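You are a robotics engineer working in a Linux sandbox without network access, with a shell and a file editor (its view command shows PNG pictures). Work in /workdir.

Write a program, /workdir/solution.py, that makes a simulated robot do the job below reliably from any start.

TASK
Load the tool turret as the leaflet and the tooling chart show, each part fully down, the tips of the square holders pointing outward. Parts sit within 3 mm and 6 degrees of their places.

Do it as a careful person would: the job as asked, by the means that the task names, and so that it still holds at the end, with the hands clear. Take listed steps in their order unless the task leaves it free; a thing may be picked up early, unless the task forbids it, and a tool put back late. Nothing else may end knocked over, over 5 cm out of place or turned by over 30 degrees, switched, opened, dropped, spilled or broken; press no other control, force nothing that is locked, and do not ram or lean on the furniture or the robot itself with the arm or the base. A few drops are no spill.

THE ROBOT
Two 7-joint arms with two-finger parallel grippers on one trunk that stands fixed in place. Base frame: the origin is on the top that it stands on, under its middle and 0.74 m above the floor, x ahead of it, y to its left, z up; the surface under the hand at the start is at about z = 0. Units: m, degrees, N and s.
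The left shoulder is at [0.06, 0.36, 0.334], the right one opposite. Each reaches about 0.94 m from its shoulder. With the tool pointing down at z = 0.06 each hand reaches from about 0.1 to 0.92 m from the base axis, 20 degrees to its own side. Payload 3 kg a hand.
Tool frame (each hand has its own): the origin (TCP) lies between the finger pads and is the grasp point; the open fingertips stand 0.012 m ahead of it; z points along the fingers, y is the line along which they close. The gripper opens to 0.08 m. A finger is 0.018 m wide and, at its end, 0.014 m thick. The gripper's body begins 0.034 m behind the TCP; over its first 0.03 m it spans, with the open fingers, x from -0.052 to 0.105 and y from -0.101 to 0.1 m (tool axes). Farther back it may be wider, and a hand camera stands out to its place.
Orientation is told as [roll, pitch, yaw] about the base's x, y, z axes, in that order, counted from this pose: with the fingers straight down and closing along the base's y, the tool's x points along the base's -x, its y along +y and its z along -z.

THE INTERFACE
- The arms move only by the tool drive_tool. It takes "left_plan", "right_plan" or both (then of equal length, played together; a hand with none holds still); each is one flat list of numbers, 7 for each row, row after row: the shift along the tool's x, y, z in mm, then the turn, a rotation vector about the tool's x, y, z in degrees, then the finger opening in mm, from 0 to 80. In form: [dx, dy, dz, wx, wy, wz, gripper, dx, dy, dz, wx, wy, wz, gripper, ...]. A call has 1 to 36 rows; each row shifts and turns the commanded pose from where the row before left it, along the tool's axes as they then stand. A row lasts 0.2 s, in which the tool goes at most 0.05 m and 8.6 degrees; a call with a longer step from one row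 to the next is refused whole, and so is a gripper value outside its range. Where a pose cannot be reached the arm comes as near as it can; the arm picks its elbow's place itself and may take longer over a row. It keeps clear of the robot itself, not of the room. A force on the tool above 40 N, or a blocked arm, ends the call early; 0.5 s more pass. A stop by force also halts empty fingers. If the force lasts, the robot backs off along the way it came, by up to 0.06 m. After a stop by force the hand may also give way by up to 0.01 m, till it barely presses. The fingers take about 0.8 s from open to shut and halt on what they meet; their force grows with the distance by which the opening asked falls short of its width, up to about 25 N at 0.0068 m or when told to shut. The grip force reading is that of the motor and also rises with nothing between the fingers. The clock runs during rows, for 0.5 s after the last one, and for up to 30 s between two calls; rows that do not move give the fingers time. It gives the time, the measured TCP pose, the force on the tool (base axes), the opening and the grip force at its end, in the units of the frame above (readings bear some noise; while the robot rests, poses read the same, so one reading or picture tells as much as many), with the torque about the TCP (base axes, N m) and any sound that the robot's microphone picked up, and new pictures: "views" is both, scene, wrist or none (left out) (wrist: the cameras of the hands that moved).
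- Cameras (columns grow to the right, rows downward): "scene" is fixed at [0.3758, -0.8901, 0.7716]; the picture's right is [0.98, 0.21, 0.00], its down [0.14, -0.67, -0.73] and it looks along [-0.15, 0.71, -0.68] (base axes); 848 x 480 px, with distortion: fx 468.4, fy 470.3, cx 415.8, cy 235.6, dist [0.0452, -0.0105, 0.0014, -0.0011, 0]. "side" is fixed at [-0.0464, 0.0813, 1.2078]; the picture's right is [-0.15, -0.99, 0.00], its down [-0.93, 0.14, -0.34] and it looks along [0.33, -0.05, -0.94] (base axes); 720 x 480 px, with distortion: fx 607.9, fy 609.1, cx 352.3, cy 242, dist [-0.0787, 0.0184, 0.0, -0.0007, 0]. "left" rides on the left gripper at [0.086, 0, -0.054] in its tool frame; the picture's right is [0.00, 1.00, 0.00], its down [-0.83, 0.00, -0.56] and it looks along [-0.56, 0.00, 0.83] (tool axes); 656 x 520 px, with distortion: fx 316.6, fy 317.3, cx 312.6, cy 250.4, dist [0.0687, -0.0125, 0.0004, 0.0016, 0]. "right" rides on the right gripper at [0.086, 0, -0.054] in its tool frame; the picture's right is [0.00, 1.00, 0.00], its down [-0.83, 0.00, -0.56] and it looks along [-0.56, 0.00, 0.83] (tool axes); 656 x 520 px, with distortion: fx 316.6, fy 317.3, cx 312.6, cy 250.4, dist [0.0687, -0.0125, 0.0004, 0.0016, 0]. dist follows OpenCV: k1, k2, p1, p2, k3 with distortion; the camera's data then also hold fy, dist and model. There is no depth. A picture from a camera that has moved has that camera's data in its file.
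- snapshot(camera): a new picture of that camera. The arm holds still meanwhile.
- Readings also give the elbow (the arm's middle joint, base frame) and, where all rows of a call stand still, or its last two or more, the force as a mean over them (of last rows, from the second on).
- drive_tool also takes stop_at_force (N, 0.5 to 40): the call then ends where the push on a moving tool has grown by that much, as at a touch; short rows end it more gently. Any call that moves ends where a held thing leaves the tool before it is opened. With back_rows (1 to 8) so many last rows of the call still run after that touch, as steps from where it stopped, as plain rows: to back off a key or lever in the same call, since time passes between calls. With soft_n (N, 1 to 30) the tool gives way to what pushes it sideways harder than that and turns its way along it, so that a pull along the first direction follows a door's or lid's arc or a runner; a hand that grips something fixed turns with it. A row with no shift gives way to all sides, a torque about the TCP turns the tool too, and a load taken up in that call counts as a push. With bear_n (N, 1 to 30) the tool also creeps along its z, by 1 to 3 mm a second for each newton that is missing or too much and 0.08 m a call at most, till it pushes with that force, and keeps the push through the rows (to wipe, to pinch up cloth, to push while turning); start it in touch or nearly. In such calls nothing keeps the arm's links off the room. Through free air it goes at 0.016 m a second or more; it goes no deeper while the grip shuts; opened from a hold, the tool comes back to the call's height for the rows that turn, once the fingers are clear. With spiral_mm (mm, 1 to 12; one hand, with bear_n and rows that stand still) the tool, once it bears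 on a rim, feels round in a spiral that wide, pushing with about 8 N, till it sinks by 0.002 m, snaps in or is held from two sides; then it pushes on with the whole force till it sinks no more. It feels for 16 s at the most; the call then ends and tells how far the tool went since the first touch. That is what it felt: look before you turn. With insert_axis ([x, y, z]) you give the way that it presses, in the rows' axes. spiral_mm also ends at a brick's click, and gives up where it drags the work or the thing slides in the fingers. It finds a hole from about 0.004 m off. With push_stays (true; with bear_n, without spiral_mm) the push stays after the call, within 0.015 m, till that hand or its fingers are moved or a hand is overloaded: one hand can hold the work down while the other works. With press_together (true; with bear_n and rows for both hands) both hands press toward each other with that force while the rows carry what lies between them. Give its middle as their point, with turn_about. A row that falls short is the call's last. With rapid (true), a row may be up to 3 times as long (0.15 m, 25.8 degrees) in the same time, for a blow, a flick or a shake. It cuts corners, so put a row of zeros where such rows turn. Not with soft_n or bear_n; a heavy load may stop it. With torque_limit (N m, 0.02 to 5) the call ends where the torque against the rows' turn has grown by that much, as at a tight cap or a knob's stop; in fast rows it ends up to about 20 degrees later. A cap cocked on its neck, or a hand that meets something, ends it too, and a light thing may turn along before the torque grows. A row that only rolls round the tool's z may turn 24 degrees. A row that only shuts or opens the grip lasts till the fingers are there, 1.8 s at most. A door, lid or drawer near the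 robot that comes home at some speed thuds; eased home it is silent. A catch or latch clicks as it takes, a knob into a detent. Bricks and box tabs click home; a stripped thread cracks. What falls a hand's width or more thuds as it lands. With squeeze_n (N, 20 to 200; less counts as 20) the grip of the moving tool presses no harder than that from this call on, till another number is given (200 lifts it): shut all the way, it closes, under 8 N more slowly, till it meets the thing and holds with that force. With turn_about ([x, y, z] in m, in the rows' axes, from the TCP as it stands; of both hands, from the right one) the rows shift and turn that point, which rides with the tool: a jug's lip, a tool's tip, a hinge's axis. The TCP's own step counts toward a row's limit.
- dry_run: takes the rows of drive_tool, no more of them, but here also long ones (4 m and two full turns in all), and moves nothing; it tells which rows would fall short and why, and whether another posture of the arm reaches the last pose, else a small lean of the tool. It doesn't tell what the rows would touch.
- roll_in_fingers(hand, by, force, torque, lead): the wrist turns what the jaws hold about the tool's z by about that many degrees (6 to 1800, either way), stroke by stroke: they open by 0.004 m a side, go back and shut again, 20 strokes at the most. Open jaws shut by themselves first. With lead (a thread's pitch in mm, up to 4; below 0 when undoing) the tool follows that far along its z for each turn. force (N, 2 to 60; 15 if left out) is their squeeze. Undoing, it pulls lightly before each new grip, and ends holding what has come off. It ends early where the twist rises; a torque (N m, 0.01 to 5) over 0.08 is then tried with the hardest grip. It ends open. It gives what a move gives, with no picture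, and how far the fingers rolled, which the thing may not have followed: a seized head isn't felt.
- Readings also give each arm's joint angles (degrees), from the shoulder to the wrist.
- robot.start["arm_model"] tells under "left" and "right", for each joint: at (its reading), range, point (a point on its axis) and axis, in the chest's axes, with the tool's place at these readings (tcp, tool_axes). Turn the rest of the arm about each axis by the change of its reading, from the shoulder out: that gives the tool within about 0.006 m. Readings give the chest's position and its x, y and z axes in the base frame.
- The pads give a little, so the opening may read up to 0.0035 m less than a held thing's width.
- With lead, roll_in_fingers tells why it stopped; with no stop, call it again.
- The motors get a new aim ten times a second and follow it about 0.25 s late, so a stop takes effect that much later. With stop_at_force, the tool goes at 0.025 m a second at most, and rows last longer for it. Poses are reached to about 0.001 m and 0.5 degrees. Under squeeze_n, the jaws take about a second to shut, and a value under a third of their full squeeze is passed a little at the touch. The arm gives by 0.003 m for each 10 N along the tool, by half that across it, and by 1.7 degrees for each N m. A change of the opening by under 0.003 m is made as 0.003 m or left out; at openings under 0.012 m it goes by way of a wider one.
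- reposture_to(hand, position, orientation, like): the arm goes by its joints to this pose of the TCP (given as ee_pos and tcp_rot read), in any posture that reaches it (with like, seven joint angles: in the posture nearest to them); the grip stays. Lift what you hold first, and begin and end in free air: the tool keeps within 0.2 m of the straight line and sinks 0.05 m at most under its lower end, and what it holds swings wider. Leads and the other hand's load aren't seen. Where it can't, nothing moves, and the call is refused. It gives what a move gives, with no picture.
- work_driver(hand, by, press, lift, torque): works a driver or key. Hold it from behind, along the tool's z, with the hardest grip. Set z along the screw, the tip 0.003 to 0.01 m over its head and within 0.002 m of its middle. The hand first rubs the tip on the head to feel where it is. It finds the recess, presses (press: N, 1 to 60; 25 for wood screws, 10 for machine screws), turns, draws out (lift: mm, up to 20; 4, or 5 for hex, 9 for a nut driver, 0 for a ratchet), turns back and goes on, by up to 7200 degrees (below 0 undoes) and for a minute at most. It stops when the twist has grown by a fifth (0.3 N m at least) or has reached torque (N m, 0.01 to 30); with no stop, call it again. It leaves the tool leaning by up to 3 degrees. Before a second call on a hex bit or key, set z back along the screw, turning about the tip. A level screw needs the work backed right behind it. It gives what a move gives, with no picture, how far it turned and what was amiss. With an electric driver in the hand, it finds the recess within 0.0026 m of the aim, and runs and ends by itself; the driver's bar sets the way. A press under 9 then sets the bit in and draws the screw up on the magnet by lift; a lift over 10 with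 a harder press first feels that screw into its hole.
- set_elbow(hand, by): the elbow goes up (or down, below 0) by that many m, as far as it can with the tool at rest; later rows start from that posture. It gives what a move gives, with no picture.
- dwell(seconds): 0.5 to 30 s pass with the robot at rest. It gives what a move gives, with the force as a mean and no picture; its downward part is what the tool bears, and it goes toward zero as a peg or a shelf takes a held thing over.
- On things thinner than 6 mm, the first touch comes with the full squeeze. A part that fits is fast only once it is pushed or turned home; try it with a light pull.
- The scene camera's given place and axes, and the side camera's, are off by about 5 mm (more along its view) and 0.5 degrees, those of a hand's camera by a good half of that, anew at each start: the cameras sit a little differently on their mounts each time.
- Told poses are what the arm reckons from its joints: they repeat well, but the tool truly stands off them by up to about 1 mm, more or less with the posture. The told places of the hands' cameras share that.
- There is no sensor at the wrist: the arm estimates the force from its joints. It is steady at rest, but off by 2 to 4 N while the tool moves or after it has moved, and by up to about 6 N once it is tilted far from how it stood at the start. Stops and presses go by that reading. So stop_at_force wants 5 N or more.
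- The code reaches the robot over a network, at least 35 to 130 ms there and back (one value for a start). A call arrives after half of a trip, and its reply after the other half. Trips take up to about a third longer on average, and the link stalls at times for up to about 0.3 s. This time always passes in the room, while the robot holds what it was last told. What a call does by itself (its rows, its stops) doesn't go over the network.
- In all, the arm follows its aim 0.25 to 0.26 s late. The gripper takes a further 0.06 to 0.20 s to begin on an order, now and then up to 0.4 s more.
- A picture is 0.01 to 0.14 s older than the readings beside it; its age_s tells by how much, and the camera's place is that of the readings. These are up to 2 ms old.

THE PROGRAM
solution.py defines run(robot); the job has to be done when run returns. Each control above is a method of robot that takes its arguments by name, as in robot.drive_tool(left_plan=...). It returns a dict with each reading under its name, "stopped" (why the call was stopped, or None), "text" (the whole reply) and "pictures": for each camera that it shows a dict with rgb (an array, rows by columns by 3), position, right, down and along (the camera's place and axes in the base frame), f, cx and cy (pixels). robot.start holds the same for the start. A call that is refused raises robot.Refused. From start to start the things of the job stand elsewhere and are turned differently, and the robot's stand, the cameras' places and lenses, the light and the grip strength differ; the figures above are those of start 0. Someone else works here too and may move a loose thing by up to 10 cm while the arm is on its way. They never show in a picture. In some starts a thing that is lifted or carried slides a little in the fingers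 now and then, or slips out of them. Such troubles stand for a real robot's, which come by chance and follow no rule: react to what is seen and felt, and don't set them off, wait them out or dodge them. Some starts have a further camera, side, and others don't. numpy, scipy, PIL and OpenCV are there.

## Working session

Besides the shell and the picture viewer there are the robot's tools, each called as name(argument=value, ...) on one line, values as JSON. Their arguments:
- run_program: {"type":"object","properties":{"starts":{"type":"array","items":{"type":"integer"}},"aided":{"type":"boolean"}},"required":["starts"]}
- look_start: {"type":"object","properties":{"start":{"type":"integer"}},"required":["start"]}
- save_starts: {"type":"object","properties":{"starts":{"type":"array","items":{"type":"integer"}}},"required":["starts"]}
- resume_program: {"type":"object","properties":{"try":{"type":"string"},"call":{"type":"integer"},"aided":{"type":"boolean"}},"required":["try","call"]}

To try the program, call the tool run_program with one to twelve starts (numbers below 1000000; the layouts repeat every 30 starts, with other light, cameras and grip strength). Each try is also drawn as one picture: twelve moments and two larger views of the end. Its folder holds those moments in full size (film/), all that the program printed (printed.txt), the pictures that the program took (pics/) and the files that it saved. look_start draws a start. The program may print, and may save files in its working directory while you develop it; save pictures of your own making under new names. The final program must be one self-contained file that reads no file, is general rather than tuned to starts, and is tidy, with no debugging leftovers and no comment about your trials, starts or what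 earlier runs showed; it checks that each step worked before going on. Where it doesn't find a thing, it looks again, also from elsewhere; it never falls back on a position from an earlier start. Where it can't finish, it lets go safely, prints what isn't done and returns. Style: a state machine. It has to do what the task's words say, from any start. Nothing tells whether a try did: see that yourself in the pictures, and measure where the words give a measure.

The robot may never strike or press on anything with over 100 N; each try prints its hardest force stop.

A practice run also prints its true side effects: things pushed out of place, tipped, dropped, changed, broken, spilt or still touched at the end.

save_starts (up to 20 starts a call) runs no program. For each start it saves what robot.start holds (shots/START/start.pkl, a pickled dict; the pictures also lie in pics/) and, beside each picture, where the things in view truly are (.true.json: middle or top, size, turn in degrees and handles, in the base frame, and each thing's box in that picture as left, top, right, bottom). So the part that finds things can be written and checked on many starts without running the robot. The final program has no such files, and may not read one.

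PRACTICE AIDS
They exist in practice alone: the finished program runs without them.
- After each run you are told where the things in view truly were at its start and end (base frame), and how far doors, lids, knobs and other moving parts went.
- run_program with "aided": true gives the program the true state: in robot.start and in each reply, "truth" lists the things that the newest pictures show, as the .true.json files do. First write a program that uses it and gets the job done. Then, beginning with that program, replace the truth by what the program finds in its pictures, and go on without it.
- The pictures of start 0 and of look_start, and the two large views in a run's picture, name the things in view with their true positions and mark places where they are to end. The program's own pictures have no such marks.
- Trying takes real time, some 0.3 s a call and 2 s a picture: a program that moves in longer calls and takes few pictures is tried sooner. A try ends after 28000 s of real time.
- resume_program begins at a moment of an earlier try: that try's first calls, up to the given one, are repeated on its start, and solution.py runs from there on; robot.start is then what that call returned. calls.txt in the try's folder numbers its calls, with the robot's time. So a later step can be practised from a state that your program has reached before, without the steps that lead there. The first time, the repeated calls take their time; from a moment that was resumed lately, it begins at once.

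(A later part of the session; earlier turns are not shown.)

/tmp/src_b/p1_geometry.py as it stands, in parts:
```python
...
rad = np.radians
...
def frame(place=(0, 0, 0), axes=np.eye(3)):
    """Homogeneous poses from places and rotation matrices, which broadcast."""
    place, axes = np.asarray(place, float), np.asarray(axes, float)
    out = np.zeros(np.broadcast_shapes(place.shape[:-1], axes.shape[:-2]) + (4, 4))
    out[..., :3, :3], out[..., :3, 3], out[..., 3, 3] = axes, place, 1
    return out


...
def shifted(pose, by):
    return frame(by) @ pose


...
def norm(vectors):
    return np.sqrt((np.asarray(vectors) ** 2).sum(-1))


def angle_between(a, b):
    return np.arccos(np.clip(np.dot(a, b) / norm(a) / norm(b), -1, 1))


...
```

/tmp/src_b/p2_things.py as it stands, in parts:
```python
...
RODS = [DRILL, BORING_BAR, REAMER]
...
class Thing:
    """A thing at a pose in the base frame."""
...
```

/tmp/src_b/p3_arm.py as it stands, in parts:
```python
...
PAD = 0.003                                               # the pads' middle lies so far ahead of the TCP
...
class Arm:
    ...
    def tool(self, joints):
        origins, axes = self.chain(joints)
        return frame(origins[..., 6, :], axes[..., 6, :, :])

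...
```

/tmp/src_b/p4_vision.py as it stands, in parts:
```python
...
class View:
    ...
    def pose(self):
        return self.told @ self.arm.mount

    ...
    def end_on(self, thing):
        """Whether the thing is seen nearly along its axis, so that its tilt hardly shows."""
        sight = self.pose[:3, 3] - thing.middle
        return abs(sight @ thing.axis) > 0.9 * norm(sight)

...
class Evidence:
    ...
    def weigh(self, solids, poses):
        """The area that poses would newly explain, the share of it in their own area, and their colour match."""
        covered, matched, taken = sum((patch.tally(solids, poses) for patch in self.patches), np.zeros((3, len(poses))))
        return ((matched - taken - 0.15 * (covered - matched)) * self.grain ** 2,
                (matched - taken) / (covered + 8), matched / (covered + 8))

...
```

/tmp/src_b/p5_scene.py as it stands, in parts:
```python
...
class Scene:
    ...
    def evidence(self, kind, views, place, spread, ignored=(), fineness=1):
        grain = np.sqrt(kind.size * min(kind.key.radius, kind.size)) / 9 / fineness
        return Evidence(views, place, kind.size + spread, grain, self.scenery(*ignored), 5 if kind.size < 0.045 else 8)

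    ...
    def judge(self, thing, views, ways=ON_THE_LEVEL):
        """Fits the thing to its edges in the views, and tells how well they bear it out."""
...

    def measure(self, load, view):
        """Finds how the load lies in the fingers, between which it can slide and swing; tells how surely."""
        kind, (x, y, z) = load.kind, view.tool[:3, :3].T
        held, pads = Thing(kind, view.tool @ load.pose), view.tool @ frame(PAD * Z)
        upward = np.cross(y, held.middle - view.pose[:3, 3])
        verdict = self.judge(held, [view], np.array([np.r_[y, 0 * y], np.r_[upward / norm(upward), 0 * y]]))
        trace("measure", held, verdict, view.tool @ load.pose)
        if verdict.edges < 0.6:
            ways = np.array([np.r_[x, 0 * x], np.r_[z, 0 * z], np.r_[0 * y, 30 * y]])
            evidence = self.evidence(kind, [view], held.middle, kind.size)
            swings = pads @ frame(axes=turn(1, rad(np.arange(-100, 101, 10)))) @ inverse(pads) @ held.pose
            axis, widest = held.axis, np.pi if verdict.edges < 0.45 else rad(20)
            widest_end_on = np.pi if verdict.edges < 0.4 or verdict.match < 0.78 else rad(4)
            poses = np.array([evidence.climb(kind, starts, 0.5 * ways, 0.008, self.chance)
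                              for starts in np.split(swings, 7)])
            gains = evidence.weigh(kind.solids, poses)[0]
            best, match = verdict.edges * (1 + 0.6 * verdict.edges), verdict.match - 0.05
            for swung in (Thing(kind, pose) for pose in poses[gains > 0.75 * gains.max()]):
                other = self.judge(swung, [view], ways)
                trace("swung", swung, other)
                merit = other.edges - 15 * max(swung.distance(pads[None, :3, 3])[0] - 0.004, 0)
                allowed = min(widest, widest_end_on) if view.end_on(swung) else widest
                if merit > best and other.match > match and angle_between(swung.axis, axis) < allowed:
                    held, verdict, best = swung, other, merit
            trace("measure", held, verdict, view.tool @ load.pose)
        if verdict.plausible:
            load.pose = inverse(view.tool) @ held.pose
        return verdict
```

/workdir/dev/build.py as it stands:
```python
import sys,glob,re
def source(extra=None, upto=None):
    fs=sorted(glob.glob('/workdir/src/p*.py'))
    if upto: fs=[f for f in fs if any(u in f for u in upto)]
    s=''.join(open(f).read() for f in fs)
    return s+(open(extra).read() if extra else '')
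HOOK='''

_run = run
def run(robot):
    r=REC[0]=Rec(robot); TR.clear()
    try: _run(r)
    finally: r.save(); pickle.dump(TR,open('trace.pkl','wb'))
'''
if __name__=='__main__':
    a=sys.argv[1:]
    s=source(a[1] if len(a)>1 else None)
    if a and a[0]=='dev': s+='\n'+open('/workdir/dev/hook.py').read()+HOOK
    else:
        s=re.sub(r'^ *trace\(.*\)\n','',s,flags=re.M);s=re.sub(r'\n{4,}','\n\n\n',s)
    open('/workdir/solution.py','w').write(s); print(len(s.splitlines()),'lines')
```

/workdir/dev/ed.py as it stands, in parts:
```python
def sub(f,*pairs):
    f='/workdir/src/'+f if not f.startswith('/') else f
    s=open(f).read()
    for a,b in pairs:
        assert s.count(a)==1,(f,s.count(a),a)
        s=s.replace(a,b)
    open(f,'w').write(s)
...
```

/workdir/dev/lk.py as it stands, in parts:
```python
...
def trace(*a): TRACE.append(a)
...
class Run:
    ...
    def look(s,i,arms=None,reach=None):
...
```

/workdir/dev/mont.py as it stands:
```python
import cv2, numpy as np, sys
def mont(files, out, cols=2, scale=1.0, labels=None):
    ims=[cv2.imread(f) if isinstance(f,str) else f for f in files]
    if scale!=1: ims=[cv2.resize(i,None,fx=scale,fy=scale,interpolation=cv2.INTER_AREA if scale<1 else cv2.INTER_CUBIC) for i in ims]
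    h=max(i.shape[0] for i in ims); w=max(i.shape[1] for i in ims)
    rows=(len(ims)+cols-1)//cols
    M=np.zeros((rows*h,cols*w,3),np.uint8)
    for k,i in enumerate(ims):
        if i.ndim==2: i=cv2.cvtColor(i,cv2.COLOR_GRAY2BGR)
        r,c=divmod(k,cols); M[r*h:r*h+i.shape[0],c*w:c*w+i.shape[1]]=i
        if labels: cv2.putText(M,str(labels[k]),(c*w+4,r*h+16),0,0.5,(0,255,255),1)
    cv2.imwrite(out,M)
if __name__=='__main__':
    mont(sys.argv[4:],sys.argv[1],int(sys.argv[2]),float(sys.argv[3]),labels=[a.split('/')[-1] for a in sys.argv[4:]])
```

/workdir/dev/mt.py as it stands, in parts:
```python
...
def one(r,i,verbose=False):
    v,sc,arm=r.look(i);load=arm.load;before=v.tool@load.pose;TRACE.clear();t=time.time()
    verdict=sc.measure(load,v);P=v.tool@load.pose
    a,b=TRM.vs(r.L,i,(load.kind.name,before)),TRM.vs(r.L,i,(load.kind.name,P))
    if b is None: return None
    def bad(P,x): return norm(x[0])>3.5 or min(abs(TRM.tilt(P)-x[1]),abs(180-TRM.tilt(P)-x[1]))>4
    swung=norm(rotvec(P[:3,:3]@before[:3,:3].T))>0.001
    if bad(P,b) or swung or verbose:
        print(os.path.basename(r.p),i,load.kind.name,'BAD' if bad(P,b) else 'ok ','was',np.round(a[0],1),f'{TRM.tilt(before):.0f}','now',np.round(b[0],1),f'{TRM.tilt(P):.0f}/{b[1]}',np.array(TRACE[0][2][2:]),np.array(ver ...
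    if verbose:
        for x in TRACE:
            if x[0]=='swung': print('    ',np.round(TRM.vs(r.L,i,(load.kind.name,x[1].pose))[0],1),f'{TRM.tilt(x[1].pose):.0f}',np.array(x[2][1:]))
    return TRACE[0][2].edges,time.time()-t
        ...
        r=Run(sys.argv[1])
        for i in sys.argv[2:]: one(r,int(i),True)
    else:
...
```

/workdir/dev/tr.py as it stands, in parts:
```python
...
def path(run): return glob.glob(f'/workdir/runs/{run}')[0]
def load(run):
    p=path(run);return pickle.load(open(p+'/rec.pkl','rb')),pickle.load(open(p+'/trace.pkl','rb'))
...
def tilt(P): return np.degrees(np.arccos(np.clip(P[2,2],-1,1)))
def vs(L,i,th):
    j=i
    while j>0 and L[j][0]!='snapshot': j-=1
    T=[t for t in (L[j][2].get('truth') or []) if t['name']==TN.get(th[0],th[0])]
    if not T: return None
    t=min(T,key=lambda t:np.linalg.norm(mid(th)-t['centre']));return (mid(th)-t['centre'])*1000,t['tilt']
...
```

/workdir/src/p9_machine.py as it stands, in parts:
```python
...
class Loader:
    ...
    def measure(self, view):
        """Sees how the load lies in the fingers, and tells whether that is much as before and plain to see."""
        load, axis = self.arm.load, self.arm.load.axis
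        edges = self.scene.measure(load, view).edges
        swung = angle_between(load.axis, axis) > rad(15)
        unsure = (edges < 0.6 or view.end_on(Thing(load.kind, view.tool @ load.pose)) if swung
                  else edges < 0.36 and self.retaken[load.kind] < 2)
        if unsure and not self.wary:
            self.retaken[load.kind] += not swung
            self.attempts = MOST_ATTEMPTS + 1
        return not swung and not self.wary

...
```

View /workdir/view/a.png

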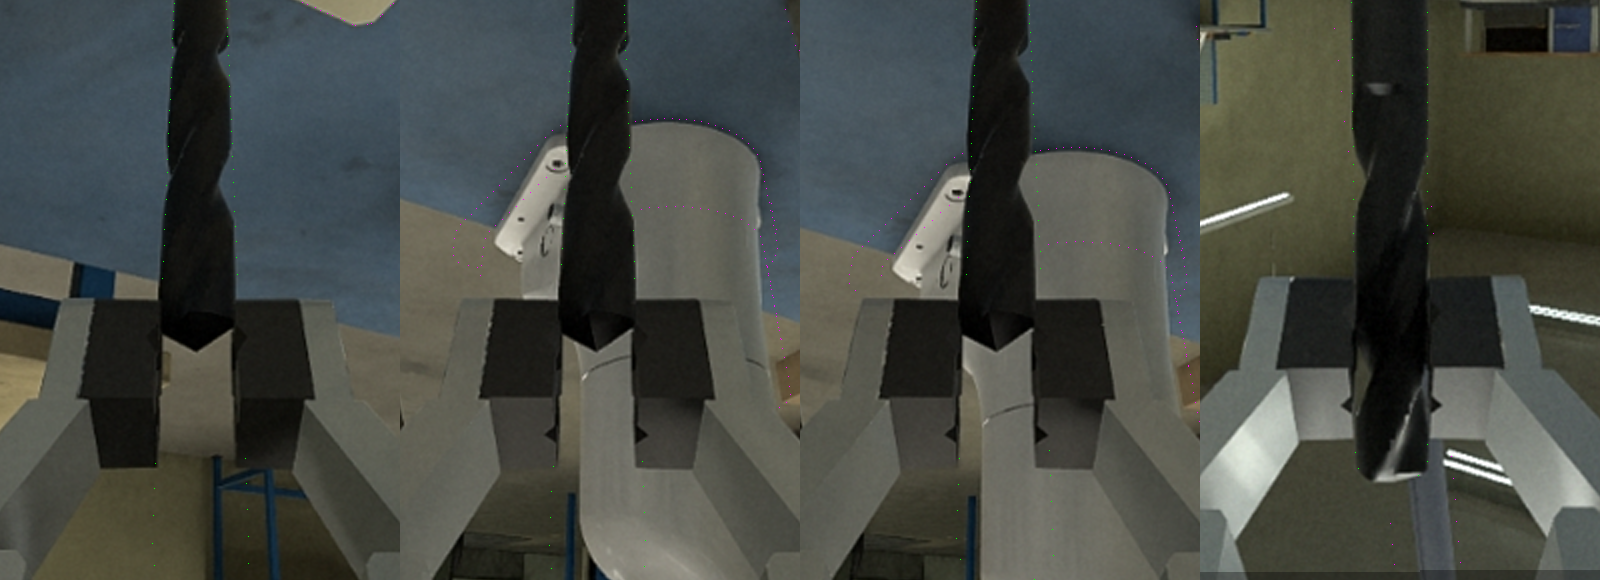

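```bash
cd /workdir/dev; export OMP_NUM_THREADS=1 OPENBLAS_NUM_THREADS=1; cat > mt5.py <<'E'
"""rods: match along axial slides; others: free tilt fit"""
from lk import *
out=[]
for p in sorted(sum((glob.glob('/workdir/runs/'+a+'*') for a in sys.argv[2:]),[])):
    if not os.path.exists(p+'/trace.pkl'): continue
    r=Run(os.path.basename(p))
    for i,s in r.snaps.items():
        if not s[3]['load']: continue
        v,sc,arm=r.look(i);load=arm.load;kind=load.kind;held=Thing(kind,v.tool@load.pose)
        a=TRM.vs(r.L,i,(kind.name,held.pose))
        if a is None: continue
        x,y,z=v.tool[:3,:3].T;up=np.cross(y,held.middle-v.pose[:3,3])
        row=dict(run=p[-12:],i=i,kind=kind.name,truth=a[1],nom=a[0],nomt=TRM.tilt(held.pose),end_on=v.end_on(held))
        if kind in RODS:
            ev=sc.evidence(kind,[v],held.middle,0.04);S=np.arange(-0.04,0.041,0.004)
            row['slides']=ev.weigh(kind.solids,shifted(held.pose,S[:,None]*held.axis))[2]
        v1=sc.judge(held,[v],np.array([np.r_[y,0*y],np.r_[up/norm(up),0*y]]))
        row.update(e1=TRM.vs(r.L,i,(kind.name,held.pose))[0],v1=np.array(v1),P1=held.pose)
        free=Thing(kind,held.pose)
        v2=sc.judge(free,[v],np.array([np.r_[y,0*y],np.r_[x,0*x],np.r_[z,0*z],np.r_[0*y,30*y]]))
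        row.update(e2=TRM.vs(r.L,i,(kind.name,free.pose))[0],v2=np.array(v2),P2=free.pose,y=y)
        out.append(row)
pickle.dump(out,open(sys.argv[1],'wb'))
E
(python mt5.py /tmp/m5a.pkl 039 031 023 > /tmp/m5a.log 2>&1 &) ; time python mt5.py /tmp/m5b.pkl 038 024 022 025_start137 025_start138; sleep 20; cat /tmp/m5a.log; ls -la /tmp/m5*.pkl
```

```text
-rw-r--r-- 1 agent agent 968056 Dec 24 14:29 /tmp/m5a.pkl
-rw-r--r-- 1 agent agent 919935 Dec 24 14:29 /tmp/m5b.pkl
real	4m20.686s
user	4m12.916s
sys	0m2.532s
```

```bash
cd /workdir/dev; export OMP_NUM_THREADS=1; cat > mt6.py <<'E'
import pickle,numpy as np,tr
np.set_printoptions(precision=2,suppress=True,linewidth=220)
R=pickle.load(open('/tmp/m5a.pkl','rb'))+pickle.load(open('/tmp/m5b.pkl','rb'))
print(len(R))
for r in R:
    if 'slides' in r:
        s=r['slides'];g=s.max()-s[10]
        if g>0.13 or np.linalg.norm(r['nom'])>8: print(r['run'],r['i'],r['kind'],r['nom'].round(),'gain %.2f'%g,'at',(np.argmax(s)-10)*4,s[::2])
for k in sorted({r['kind'] for r in R}):
    A=[r for r in R if r['kind']==k and r['nomt']<1.5 and r['truth']<12 and not r['end_on']]
    t2=np.array([tr.tilt(r['P2']) for r in A]);tt=np.array([r['truth'] for r in A]);de=np.array([r['v2'][3]-r['v1'][3] for r in A])
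    print(k,len(A))
    for lo,hi in((0,0),(1,1),(2,2),(3,4),(5,12)):
        m=(tt>=lo)&(tt<=hi)
        if m.any(): print('   true',lo,hi,'n',m.sum(),'fit tilt pct',np.percentile(t2[m],(0,10,50,90,99,100)),'d edges',np.percentile(de[m],(0,10,50,90,100)))
E
python mt6.py
```

```text
2434
023_start143 444 twist drill [ 1. -1.  1.] gain 0.15 at -12 [0.66 0.64 0.68 0.73 0.73 0.61 0.48 0.44 0.44 0.44 0.44]
023_start145 403 twist drill [ 1. -0. -0.] gain 0.14 at -12 [0.75 0.8  0.82 0.85 0.88 0.74 0.58 0.52 0.52 0.51 0.51]
023_start147 461 twist drill [0. 1. 1.] gain 0.14 at -8 [0.81 0.83 0.84 0.85 0.87 0.73 0.57 0.51 0.5  0.5  0.49]
031_start220 362 twist drill [3. 1. 0.] gain 0.14 at -8 [0.81 0.81 0.83 0.84 0.86 0.73 0.58 0.51 0.5  0.49 0.48]
039_start261 391 twist drill [ 2. -0.  1.] gain 0.14 at -8 [0.73 0.77 0.8  0.81 0.85 0.7  0.66 0.66 0.65 0.65 0.64]
039_start264 355 twist drill [-1.  2. 28.] gain 0.31 at -32 [0.82 0.84 0.76 0.65 0.61 0.53 0.51 0.5  0.49 0.48 0.47]
039_start264 360 twist drill [-2. -1. 28.] gain 0.34 at -36 [0.87 0.87 0.78 0.69 0.59 0.53 0.51 0.5  0.49 0.47 0.46]
039_start264 363 twist drill [-0. -0. 27.] gain 0.31 at -32 [0.79 0.81 0.73 0.65 0.57 0.51 0.49 0.48 0.47 0.46 0.44]
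039_start264 371 twist drill [ 0.  1. 24.] gain 0.26 at -28 [0.82 0.84 0.83 0.76 0.66 0.6  0.56 0.55 0.54 0.54 0.52]
039_start264 373 twist drill [ 1.  1. 22.] gain 0.25 at -28 [0.78 0.81 0.83 0.76 0.67 0.59 0.55 0.54 0.53 0.52 0.51]
039_start264 378 twist drill [ 2.  2. 23.] gain 0.24 at -28 [0.76 0.81 0.82 0.75 0.66 0.59 0.54 0.53 0.52 0.5  0.5 ]
039_start264 381 twist drill [-3. -2. 22.] gain 0.16 at -24 [0.44 0.52 0.57 0.52 0.47 0.4  0.37 0.37 0.38 0.39 0.39]
039_start268 376 twist drill [3. 1. 1.] gain 0.15 at -8 [0.74 0.78 0.81 0.83 0.86 0.71 0.62 0.62 0.61 0.61 0.6 ]
022_start128 355 twist drill [1. 3. 1.] gain 0.15 at -12 [0.77 0.8  0.82 0.83 0.83 0.69 0.55 0.5  0.5  0.5  0.49]
025_start137 1578 twist drill [ -2.  -4. -31.] gain 0.16 at 40 [0.64 0.67 0.72 0.73 0.71 0.73 0.77 0.81 0.86 0.89 0.89]
038_start251 417 twist drill [ 2. -0.  1.] gain 0.15 at -8 [0.77 0.79 0.81 0.85 0.89 0.74 0.65 0.65 0.64 0.64 0.63]
boring bar 147
   true 0 0 n 136 fit tilt pct [0.   0.1  0.32 0.64 0.84 1.07] d edges [-0.02 -0.    0.02  0.1   0.21]
   true 1 1 n 11 fit tilt pct [0.22 0.45 0.64 1.18 1.35 1.37] d edges [0.01 0.02 0.06 0.13 0.16]
reamer 141
   true 0 0 n 126 fit tilt pct [0.   0.25 1.09 3.16 5.17 5.98] d edges [-0.06 -0.01  0.02  0.06  0.12]
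   true 1 1 n 12 fit tilt pct [0.24 0.27 1.15 2.25 2.49 2.51] d edges [-0.01 -0.    0.02  0.07  0.07]
   true 2 2 n 3 fit tilt pct [2.96 2.99 3.1  3.77 3.91 3.93] d edges [0.   0.01 0.04 0.08 0.09]
red stopper 265
   true 0 0 n 202 fit tilt pct [ 0.    0.1   0.26  0.53  1.14 11.05] d edges [-0.02 -0.    0.01  0.08  0.18]
   true 1 1 n 57 fit tilt pct [0.09 0.13 0.46 1.29 5.79 6.73] d edges [-0.01 -0.    0.02  0.05  0.12]
   true 2 2 n 5 fit tilt pct [0.45 0.52 0.74 1.05 1.21 1.23] d edges [-0.    0.    0.02  0.08  0.11]
   true 3 4 n 1 fit tilt pct [0.15 0.15 0.15 0.15 0.15 0.15] d edges [0.14 0.14 0.14 0.14 0.14]
round holder 618
   true 0 0 n 520 fit tilt pct [0.05 0.34 0.83 1.65 3.17 5.35] d edges [-0.09  0.01  0.04  0.1   0.2 ]
   true 1 1 n 82 fit tilt pct [0.1  0.22 0.83 1.55 2.82 3.57] d edges [-0.05 -0.    0.04  0.11  0.22]
   true 2 2 n 3 fit tilt pct [3.1  3.17 3.45 3.81 3.89 3.9 ] d edges [-0.05 -0.02  0.06  0.06  0.06]
   true 3 4 n 6 fit tilt pct [0.09 0.13 2.21 2.92 2.92 2.93] d edges [0.   0.01 0.05 0.24 0.26]
   true 5 12 n 7 fit tilt pct [1.73 3.17 4.57 6.2  6.31 6.32] d edges [0.08 0.08 0.14 0.16 0.16]
sleeve 276
   true 0 0 n 193 fit tilt pct [0.05 0.41 0.97 1.36 3.85 4.17] d edges [-0.03  0.01  0.05  0.1   0.18]
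   true 1 1 n 77 fit tilt pct [0.1  0.55 1.05 1.92 5.18 5.26] d edges [-0.03  0.01  0.03  0.06  0.17]
   true 2 2 n 5 fit tilt pct [0.76 0.77 0.96 1.21 1.29 1.3 ] d edges [0.04 0.04 0.05 0.11 0.12]
   true 3 4 n 1 fit tilt pct [2.75 2.75 2.75 2.75 2.75 2.75] d edges [0.16 0.16 0.16 0.16 0.16]
square holder 314
   true 0 0 n 250 fit tilt pct [0.01 0.11 0.33 0.82 2.91 3.11] d edges [-0.13 -0.01  0.02  0.08  0.19]
   true 1 1 n 58 fit tilt pct [0.07 0.14 0.54 2.62 5.06 5.29] d edges [-0.12  0.    0.02  0.08  0.14]
   true 2 2 n 2 fit tilt pct [0.87 1.   1.5  2.   2.11 2.13] d edges [0.   0.01 0.06 0.11 0.12]
   true 3 4 n 2 fit tilt pct [2.99 3.02 3.14 3.26 3.29 3.29] d edges [0.12 0.12 0.13 0.13 0.14]
   true 5 12 n 2 fit tilt pct [1.85 2.11 3.19 4.27 4.51 4.53] d edges [0.23 0.24 0.28 0.32 0.33]
stock stop 139
   true 0 0 n 104 fit tilt pct [0.01 0.14 0.41 0.76 7.32 7.97] d edges [-0.12 -0.    0.02  0.07  0.14]
   true 1 1 n 33 fit tilt pct [0.12 0.22 0.41 1.92 6.43 6.51] d edges [-0.07  0.    0.03  0.11  0.13]
   true 2 2 n 2 fit tilt pct [0.27 0.34 0.59 0.85 0.91 0.91] d edges [-0.02 -0.01  0.02  0.06  0.06]
twist drill 139
   true 0 0 n 115 fit tilt pct [  0.09   0.22   1.03   4.     9.36 174.78] d edges [-0.05 -0.01  0.02  0.06  0.17]
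   true 1 1 n 20 fit tilt pct [ 0.1   0.44  2.39  7.35 18.09 20.6 ] d edges [-0.01  0.01  0.04  0.06  0.11]
   true 2 2 n 1 fit tilt pct [2.45 2.45 2.45 2.45 2.45 2.45] d edges [-0. -0. -0. -0. -0.]
   true 3 4 n 3 fit tilt pct [2.55 2.67 3.18 6.47 7.22 7.3 ] d edges [-0.    0.    0.02  0.02  0.02]
```

```bash
cd /workdir/dev; export OMP_NUM_THREADS=1; python - <<'E'
import pickle,numpy as np,tr
from scipy.spatial.transform import Rotation as Ro
np.set_printoptions(precision=1,suppress=True,linewidth=220)
R=pickle.load(open('/tmp/m5a.pkl','rb'))+pickle.load(open('/tmp/m5b.pkl','rb'))
for r in R:
    d=np.degrees(np.linalg.norm(Ro.from_matrix(r['P2'][:3,:3]@r['P1'][:3,:3].T).as_rotvec()));de=r['v2'][3]-r['v1'][3]
    t1,t2=tr.tilt(r['P1']),tr.tilt(r['P2']);f=lambda t:min(abs(t-r['truth']),abs(180-t-r['truth']))
    if d>2.5 and de>0.06 and r['v1'][3]>0.45: print(r['run'],r['i'],r['kind'][:8],'E' if r['end_on'] else ' ','rot %.1f de %.2f e1 %.2f'%(d,de,r['v1'][3]),'tilt err %.1f -> %.1f'%(f(t1),f(t2)),'pos %.1f -> %.1f'%(np.linalg.norm(r['e1']),np.linalg.norm(r['e2'])),'WORSE' if f(t2)>f(t1)+1 else '')
E
```

```text
023_start127 198 round ho   rot 5.9 de 0.08 e1 0.53 tilt err 7.8 -> 1.9 pos 1.4 -> 1.2 
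023_start127 381 sleeve E rot 2.9 de 0.09 e1 0.65 tilt err 30.9 -> 28.0 pos 10.2 -> 7.8 
023_start133 293 sleeve E rot 19.6 de 0.26 e1 0.61 tilt err 1.0 -> 18.6 pos 1.5 -> 6.6 WORSE
023_start133 300 sleeve E rot 19.8 de 0.15 e1 0.70 tilt err 0.9 -> 18.9 pos 1.0 -> 4.7 WORSE
023_start142 271 round ho E rot 17.2 de 0.09 e1 0.57 tilt err 0.0 -> 17.2 pos 1.8 -> 7.3 WORSE
023_start142 274 round ho E rot 15.6 de 0.07 e1 0.60 tilt err 0.1 -> 15.7 pos 1.8 -> 6.1 WORSE
023_start143 293 round ho   rot 2.7 de 0.26 e1 0.46 tilt err 2.9 -> 0.4 pos 3.1 -> 0.6 
023_start143 316 sleeve E rot 18.6 de 0.28 e1 0.60 tilt err 0.2 -> 18.5 pos 0.9 -> 5.8 WORSE
023_start143 319 sleeve E rot 18.4 de 0.26 e1 0.61 tilt err 0.4 -> 18.8 pos 1.2 -> 5.3 WORSE
031_start220 227 round ho   rot 3.2 de 0.07 e1 0.54 tilt err 0.1 -> 3.3 pos 0.8 -> 1.0 WORSE
031_start222 216 round ho E rot 16.4 de 0.22 e1 0.46 tilt err 0.4 -> 16.4 pos 1.1 -> 8.7 WORSE
031_start223 304 sleeve E rot 3.6 de 0.07 e1 0.60 tilt err 0.7 -> 2.8 pos 1.3 -> 1.0 WORSE
031_start224 213 round ho E rot 17.6 de 0.10 e1 0.61 tilt err 4.0 -> 11.8 pos 3.4 -> 5.9 WORSE
031_start224 215 round ho E rot 17.6 de 0.10 e1 0.62 tilt err 5.8 -> 11.8 pos 3.2 -> 6.1 WORSE
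031_start224 218 round ho E rot 17.5 de 0.09 e1 0.62 tilt err 4.5 -> 12.1 pos 3.9 -> 5.6 WORSE
031_start224 226 round ho E rot 17.8 de 0.07 e1 0.62 tilt err 4.0 -> 11.8 pos 3.9 -> 6.0 WORSE
031_start224 230 round ho E rot 17.8 de 0.13 e1 0.59 tilt err 5.8 -> 11.6 pos 3.2 -> 6.8 WORSE
031_start224 419 reamer   rot 6.1 de 0.09 e1 0.68 tilt err 0.1 -> 6.0 pos 3.2 -> 3.3 WORSE
031_start226 305 sleeve   rot 4.1 de 0.12 e1 0.73 tilt err 0.1 -> 4.2 pos 2.5 -> 3.5 WORSE
031_start229 374 twist dr   rot 2.7 de 0.07 e1 0.64 tilt err 0.2 -> 2.7 pos 4.3 -> 3.5 WORSE
039_start260 427 reamer   rot 3.5 de 0.09 e1 0.70 tilt err 1.6 -> 1.9 pos 1.4 -> 1.3 
039_start262 168 round ho   rot 4.6 de 0.11 e1 0.69 tilt err 4.8 -> 0.3 pos 1.7 -> 0.5 
039_start262 171 round ho   rot 4.7 de 0.14 e1 0.71 tilt err 4.8 -> 0.5 pos 2.1 -> 0.5 
039_start262 179 round ho   rot 4.1 de 0.16 e1 0.63 tilt err 4.9 -> 0.9 pos 2.2 -> 0.8 
039_start262 181 round ho   rot 6.3 de 0.08 e1 0.66 tilt err 4.9 -> 1.3 pos 1.3 -> 0.5 
039_start262 184 round ho   rot 4.4 de 0.16 e1 0.66 tilt err 4.7 -> 0.4 pos 1.8 -> 0.5 
039_start262 196 round ho   rot 3.0 de 0.07 e1 0.73 tilt err 2.9 -> 0.1 pos 0.5 -> 0.3 
039_start262 334 round ho   rot 13.7 de 0.07 e1 0.73 tilt err 0.0 -> 0.0 pos 1.7 -> 0.5 
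039_start263 211 red stop   rot 2.8 de 0.14 e1 0.67 tilt err 3.1 -> 0.4 pos 0.8 -> 0.8 
039_start263 224 red stop   rot 3.1 de 0.08 e1 0.66 tilt err 2.9 -> 0.0 pos 0.3 -> 0.8 
039_start263 361 round ho   rot 2.7 de 0.10 e1 0.55 tilt err 0.0 -> 2.7 pos 1.9 -> 1.2 WORSE
039_start263 364 round ho   rot 2.7 de 0.12 e1 0.55 tilt err 0.1 -> 2.7 pos 2.0 -> 0.8 WORSE
039_start264 373 twist dr   rot 7.3 de 0.06 e1 0.51 tilt err 0.8 -> 6.4 pos 22.4 -> 21.7 WORSE
039_start266 529 reamer   rot 2.9 de 0.09 e1 0.57 tilt err 0.3 -> 2.9 pos 1.5 -> 1.0 WORSE
039_start267 268 round ho   rot 2.8 de 0.08 e1 0.57 tilt err 0.1 -> 2.7 pos 1.1 -> 1.2 WORSE
039_start267 289 round ho   rot 3.4 de 0.20 e1 0.45 tilt err 0.1 -> 3.3 pos 2.1 -> 1.1 WORSE
039_start268 136 red stop E rot 10.9 de 0.09 e1 0.70 tilt err 0.1 -> 10.6 pos 1.1 -> 1.7 WORSE
039_start269 335 round ho   rot 3.1 de 0.06 e1 0.59 tilt err 2.0 -> 1.1 pos 1.0 -> 1.3 
022_start123 269 red stop E rot 13.5 de 0.32 e1 0.49 tilt err 10.7 -> 2.4 pos 2.8 -> 1.3 
022_start123 272 red stop E rot 13.6 de 0.32 e1 0.53 tilt err 10.7 -> 2.7 pos 2.5 -> 1.2 
022_start123 280 red stop E rot 6.0 de 0.08 e1 0.70 tilt err 4.8 -> 1.2 pos 2.8 -> 2.4 
022_start123 282 red stop E rot 5.6 de 0.17 e1 0.65 tilt err 6.8 -> 1.5 pos 2.4 -> 1.9 
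022_start123 285 red stop E rot 5.6 de 0.13 e1 0.67 tilt err 6.8 -> 1.4 pos 2.8 -> 2.3 
022_start123 374 round ho E rot 8.2 de 0.11 e1 0.63 tilt err 0.0 -> 8.2 pos 1.4 -> 4.0 WORSE
022_start123 378 round ho E rot 15.1 de 0.10 e1 0.62 tilt err 0.2 -> 15.3 pos 0.3 -> 8.2 WORSE
022_start123 381 round ho E rot 15.0 de 0.10 e1 0.63 tilt err 0.4 -> 14.7 pos 0.9 -> 8.0 WORSE
022_start123 505 twist dr   rot 5.6 de 0.08 e1 0.58 tilt err 0.3 -> 5.4 pos 2.3 -> 5.2 WORSE
022_start143 779 red stop E rot 2.6 de 0.12 e1 0.56 tilt err 7.8 -> 5.7 pos 4.0 -> 0.5 
022_start143 801 red stop E rot 3.4 de 0.17 e1 0.57 tilt err 3.9 -> 0.7 pos 1.9 -> 1.4 
022_start146 439 round ho E rot 15.8 de 0.20 e1 0.55 tilt err 0.4 -> 15.6 pos 1.8 -> 8.6 WORSE
022_start146 447 round ho E rot 17.9 de 0.15 e1 0.52 tilt err 0.1 -> 17.8 pos 1.3 -> 9.6 WORSE
022_start146 450 round ho E rot 17.1 de 0.12 e1 0.53 tilt err 0.8 -> 16.3 pos 1.9 -> 9.5 WORSE
024_start132 249 round ho E rot 15.5 de 0.17 e1 0.51 tilt err 0.2 -> 15.7 pos 1.5 -> 8.1 WORSE
024_start132 253 round ho E rot 14.8 de 0.13 e1 0.53 tilt err 0.2 -> 14.8 pos 1.9 -> 6.5 WORSE
024_start132 256 round ho E rot 15.2 de 0.09 e1 0.55 tilt err 0.4 -> 14.2 pos 1.6 -> 7.3 WORSE
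024_start132 292 sleeve   rot 3.3 de 0.16 e1 0.69 tilt err 2.0 -> 0.3 pos 4.1 -> 0.6 
024_start134 229 round ho E rot 17.1 de 0.14 e1 0.58 tilt err 0.0 -> 17.1 pos 1.8 -> 10.0 WORSE
024_start140 330 sleeve E rot 18.6 de 0.17 e1 0.69 tilt err 0.3 -> 18.3 pos 0.7 -> 5.5 WORSE
024_start140 334 sleeve E rot 18.9 de 0.18 e1 0.68 tilt err 0.8 -> 18.0 pos 1.9 -> 6.8 WORSE
025_start137 183 square h E rot 3.4 de 0.09 e1 0.48 tilt err 0.3 -> 3.2 pos 0.9 -> 1.2 WORSE
025_start137 613 round ho   rot 7.4 de 0.26 e1 0.47 tilt err 5.8 -> 1.3 pos 3.8 -> 1.1 
025_start138 681 reamer   rot 3.2 de 0.11 e1 0.61 tilt err 0.1 -> 3.2 pos 2.8 -> 1.7 WORSE
038_start253 305 sleeve E rot 7.7 de 0.08 e1 0.59 tilt err 0.1 -> 7.6 pos 0.2 -> 2.3 WORSE
038_start254 211 round ho E rot 15.4 de 0.12 e1 0.56 tilt err 1.8 -> 13.6 pos 1.3 -> 9.2 WORSE
038_start255 84 square h   rot 3.2 de 0.14 e1 0.46 tilt err 2.9 -> 0.3 pos 0.9 -> 0.6 
038_start255 87 square h   rot 3.2 de 0.12 e1 0.48 tilt err 2.8 -> 0.0 pos 0.7 -> 0.4 
038_start255 373 sleeve E rot 13.4 de 0.10 e1 0.70 tilt err 0.3 -> 13.2 pos 1.5 -> 2.9 WORSE
038_start255 383 sleeve E rot 7.1 de 0.09 e1 0.75 tilt err 3.7 -> 3.4 pos 2.7 -> 4.4 
```

```bash
cd /workdir/dev; export OMP_NUM_THREADS=1 OPENBLAS_NUM_THREADS=1; python - <<'E'
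from ed import sub
sub('p5_scene.py',
('''    def measure(self, load, view):
        """Finds how the load lies in the fingers, between which it can slide and swing; tells how surely."""
        kind, (x, y, z) = load.kind, view.tool[:3, :3].T
        held, pads = Thing(kind, view.tool @ load.pose), view.tool @ frame(PAD * Z)
        upward''','''    def find_slide(self, rod, view):
        """Shifts a rod along its length if its colours plainly show it there."""
        poses = shifted(rod.pose, 0.004 * np.array(sorted(range(-10, 11), key=abs))[:, None] * rod.axis)
        matches = self.evidence(rod.kind, [view], rod.middle, 0.04).weigh(rod.kind.solids, poses)[2]
        if matches.max() > matches[0] + 0.2:
            rod.pose = poses[np.argmax(matches > matches.max() - 0.08)]

    def measure(self, load, view, suspect):
        """Finds how the load lies in the fingers, between which it can slide and swing; tells how surely.

        A slight swing is easily imagined, so it is looked for only if the load is suspect.
        """
        kind, (x, y, z) = load.kind, view.tool[:3, :3].T
        held, pads = Thing(kind, view.tool @ load.pose), view.tool @ frame(PAD * Z)
        ways = np.array([np.r_[x, 0 * x], np.r_[z, 0 * z], np.r_[0 * y, 30 * y]])
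        if kind in RODS:
            self.find_slide(held, view)
        upward'''),
('''        if verdict.edges < 0.6:
            ways = np.array([np.r_[x, 0 * x], np.r_[z, 0 * z], np.r_[0 * y, 30 * y]])
            evidence''','''        if suspect and kind not in RODS:
            swung = Thing(kind, held.pose)
            other = self.judge(swung, [view], ways)
            if other.edges > verdict.edges + 0.05 and angle_between(swung.axis, held.axis) < rad(8):
                held, verdict = swung, other
        if verdict.edges < 0.6:
            evidence'''))
sub('p9_machine.py',('self.scene.measure(load, view).edges','self.scene.measure(load, view, self.attempts > 1).edges'))
E
sed -i 's/verdict=sc.measure(load,v);/verdict=sc.measure(load,v,"-s" in sys.argv);/; s/for i in sys.argv\[2:\]: one/for i in [a for a in sys.argv[2:] if a.isdigit()]: one/' mt.py; python mt.py 039_start264 355 360 363 371 381 | grep -v "^   "; python mt.py 039_start262 -s 168 179 181 192 | grep -v "^   "; python mt.py 025_start137 1578 | grep -v "^   "; python mt.py 039_start266 -s 389 | grep -v "^   "
```

```text
039_start264 355 twist drill ok  was [-0.7  2.  27.7] 0 now [-0.1  1.1 -1.4] 0/0 [0.86 0.57] [0.86 0.57]
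039_start264 360 twist drill ok  was [-2.2 -0.6 28.1] 0 now [-0.7 -0.3 -1.4] 0/1 [0.87 0.56] [0.87 0.56]
039_start264 363 twist drill ok  was [-0.3 -0.3 27.1] 0 now [ 0.1  0.6 -1.8] 0/1 [0.82 0.54] [0.82 0.54]
039_start264 371 twist drill BAD was [ 0.2  1.3 24. ] 0 now [0.7 1.  3.7] 0/1 [0.8  0.61] [0.8  0.61]
039_start264 381 twist drill ok  was [-3.3 -2.2 22.2] 15 now [-0.7  1.8 -1.8] 11/12 [0.4  0.25] [0.64 0.33]
039_start262 168 round holder ok  was [-0.4  1.4  0.9] 0 now [ 0.3 -0.2  0.3] 5/5 [0.98 0.69] [0.97 0.8 ]
039_start262 179 round holder ok  was [-1.2  1.5 -0.5] 0 now [-0.2  0.3  0.7] 4/5 [0.96 0.63] [0.97 0.79]
039_start262 181 round holder BAD was [-0.7  0.9  0.9] 0 now [-0.6  0.9  0.6] 0/5 [0.97 0.66] [0.97 0.66]
039_start262 192 round holder ok  was [-0.5  1.1 -0.2] 0 now [-0.8  0.9 -0.1] 0/3 [0.96 0.77] [0.96 0.77]
025_start137 1578 twist drill BAD was [ -1.6  -4.5 -31.1] 0 now [-1.1 -4.8 -1.4] 4/0 [0.74 0.44] [0.93 0.7 ]
039_start266 389 round holder ok  was [-2.3  1.  -0.4] 0 now [-0.4 -0.7  0.4] 2/3 [0.96 0.51] [0.95 0.68]
```

```bash
cd /workdir; ls; wc -l src/*; cat dev/build.py
```

```text
dev
pics
runs
shots
solution.py
src
start0
view
    19 src/p0_head.py
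   160 src/p1_geometry.py
   218 src/p2_things.py
   151 src/p3_arm.py
   302 src/p4_vision.py
   463 src/p5_scene.py
   205 src/p6_motion.py
   339 src/p7_planning.py
    53 src/p8_looking.py
   341 src/p9_machine.py
  2251 total
import sys,glob,re
def source(extra=None, upto=None):
    fs=sorted(glob.glob('/workdir/src/p*.py'))
    if upto: fs=[f for f in fs if any(u in f for u in upto)]
    s=''.join(open(f).read() for f in fs)
    return s+(open(extra).read() if extra else '')
HOOK='''

_run = run
def run(robot):
    r=REC[0]=Rec(robot); TR.clear()
    try: _run(r)
    finally: r.save(); pickle.dump(TR,open('trace.pkl','wb'))
'''
if __name__=='__main__':
    a=sys.argv[1:]
    s=source(a[1] if len(a)>1 else None)
    if a and a[0]=='dev': s+='\n'+open('/workdir/dev/hook.py').read()+HOOK
    else:
        s=re.sub(r'^ *trace\(.*\)\n','',s,flags=re.M);s=re.sub(r'\n{4,}','\n\n\n',s)
    open('/workdir/solution.py','w').write(s); print(len(s.splitlines()),'lines')
```

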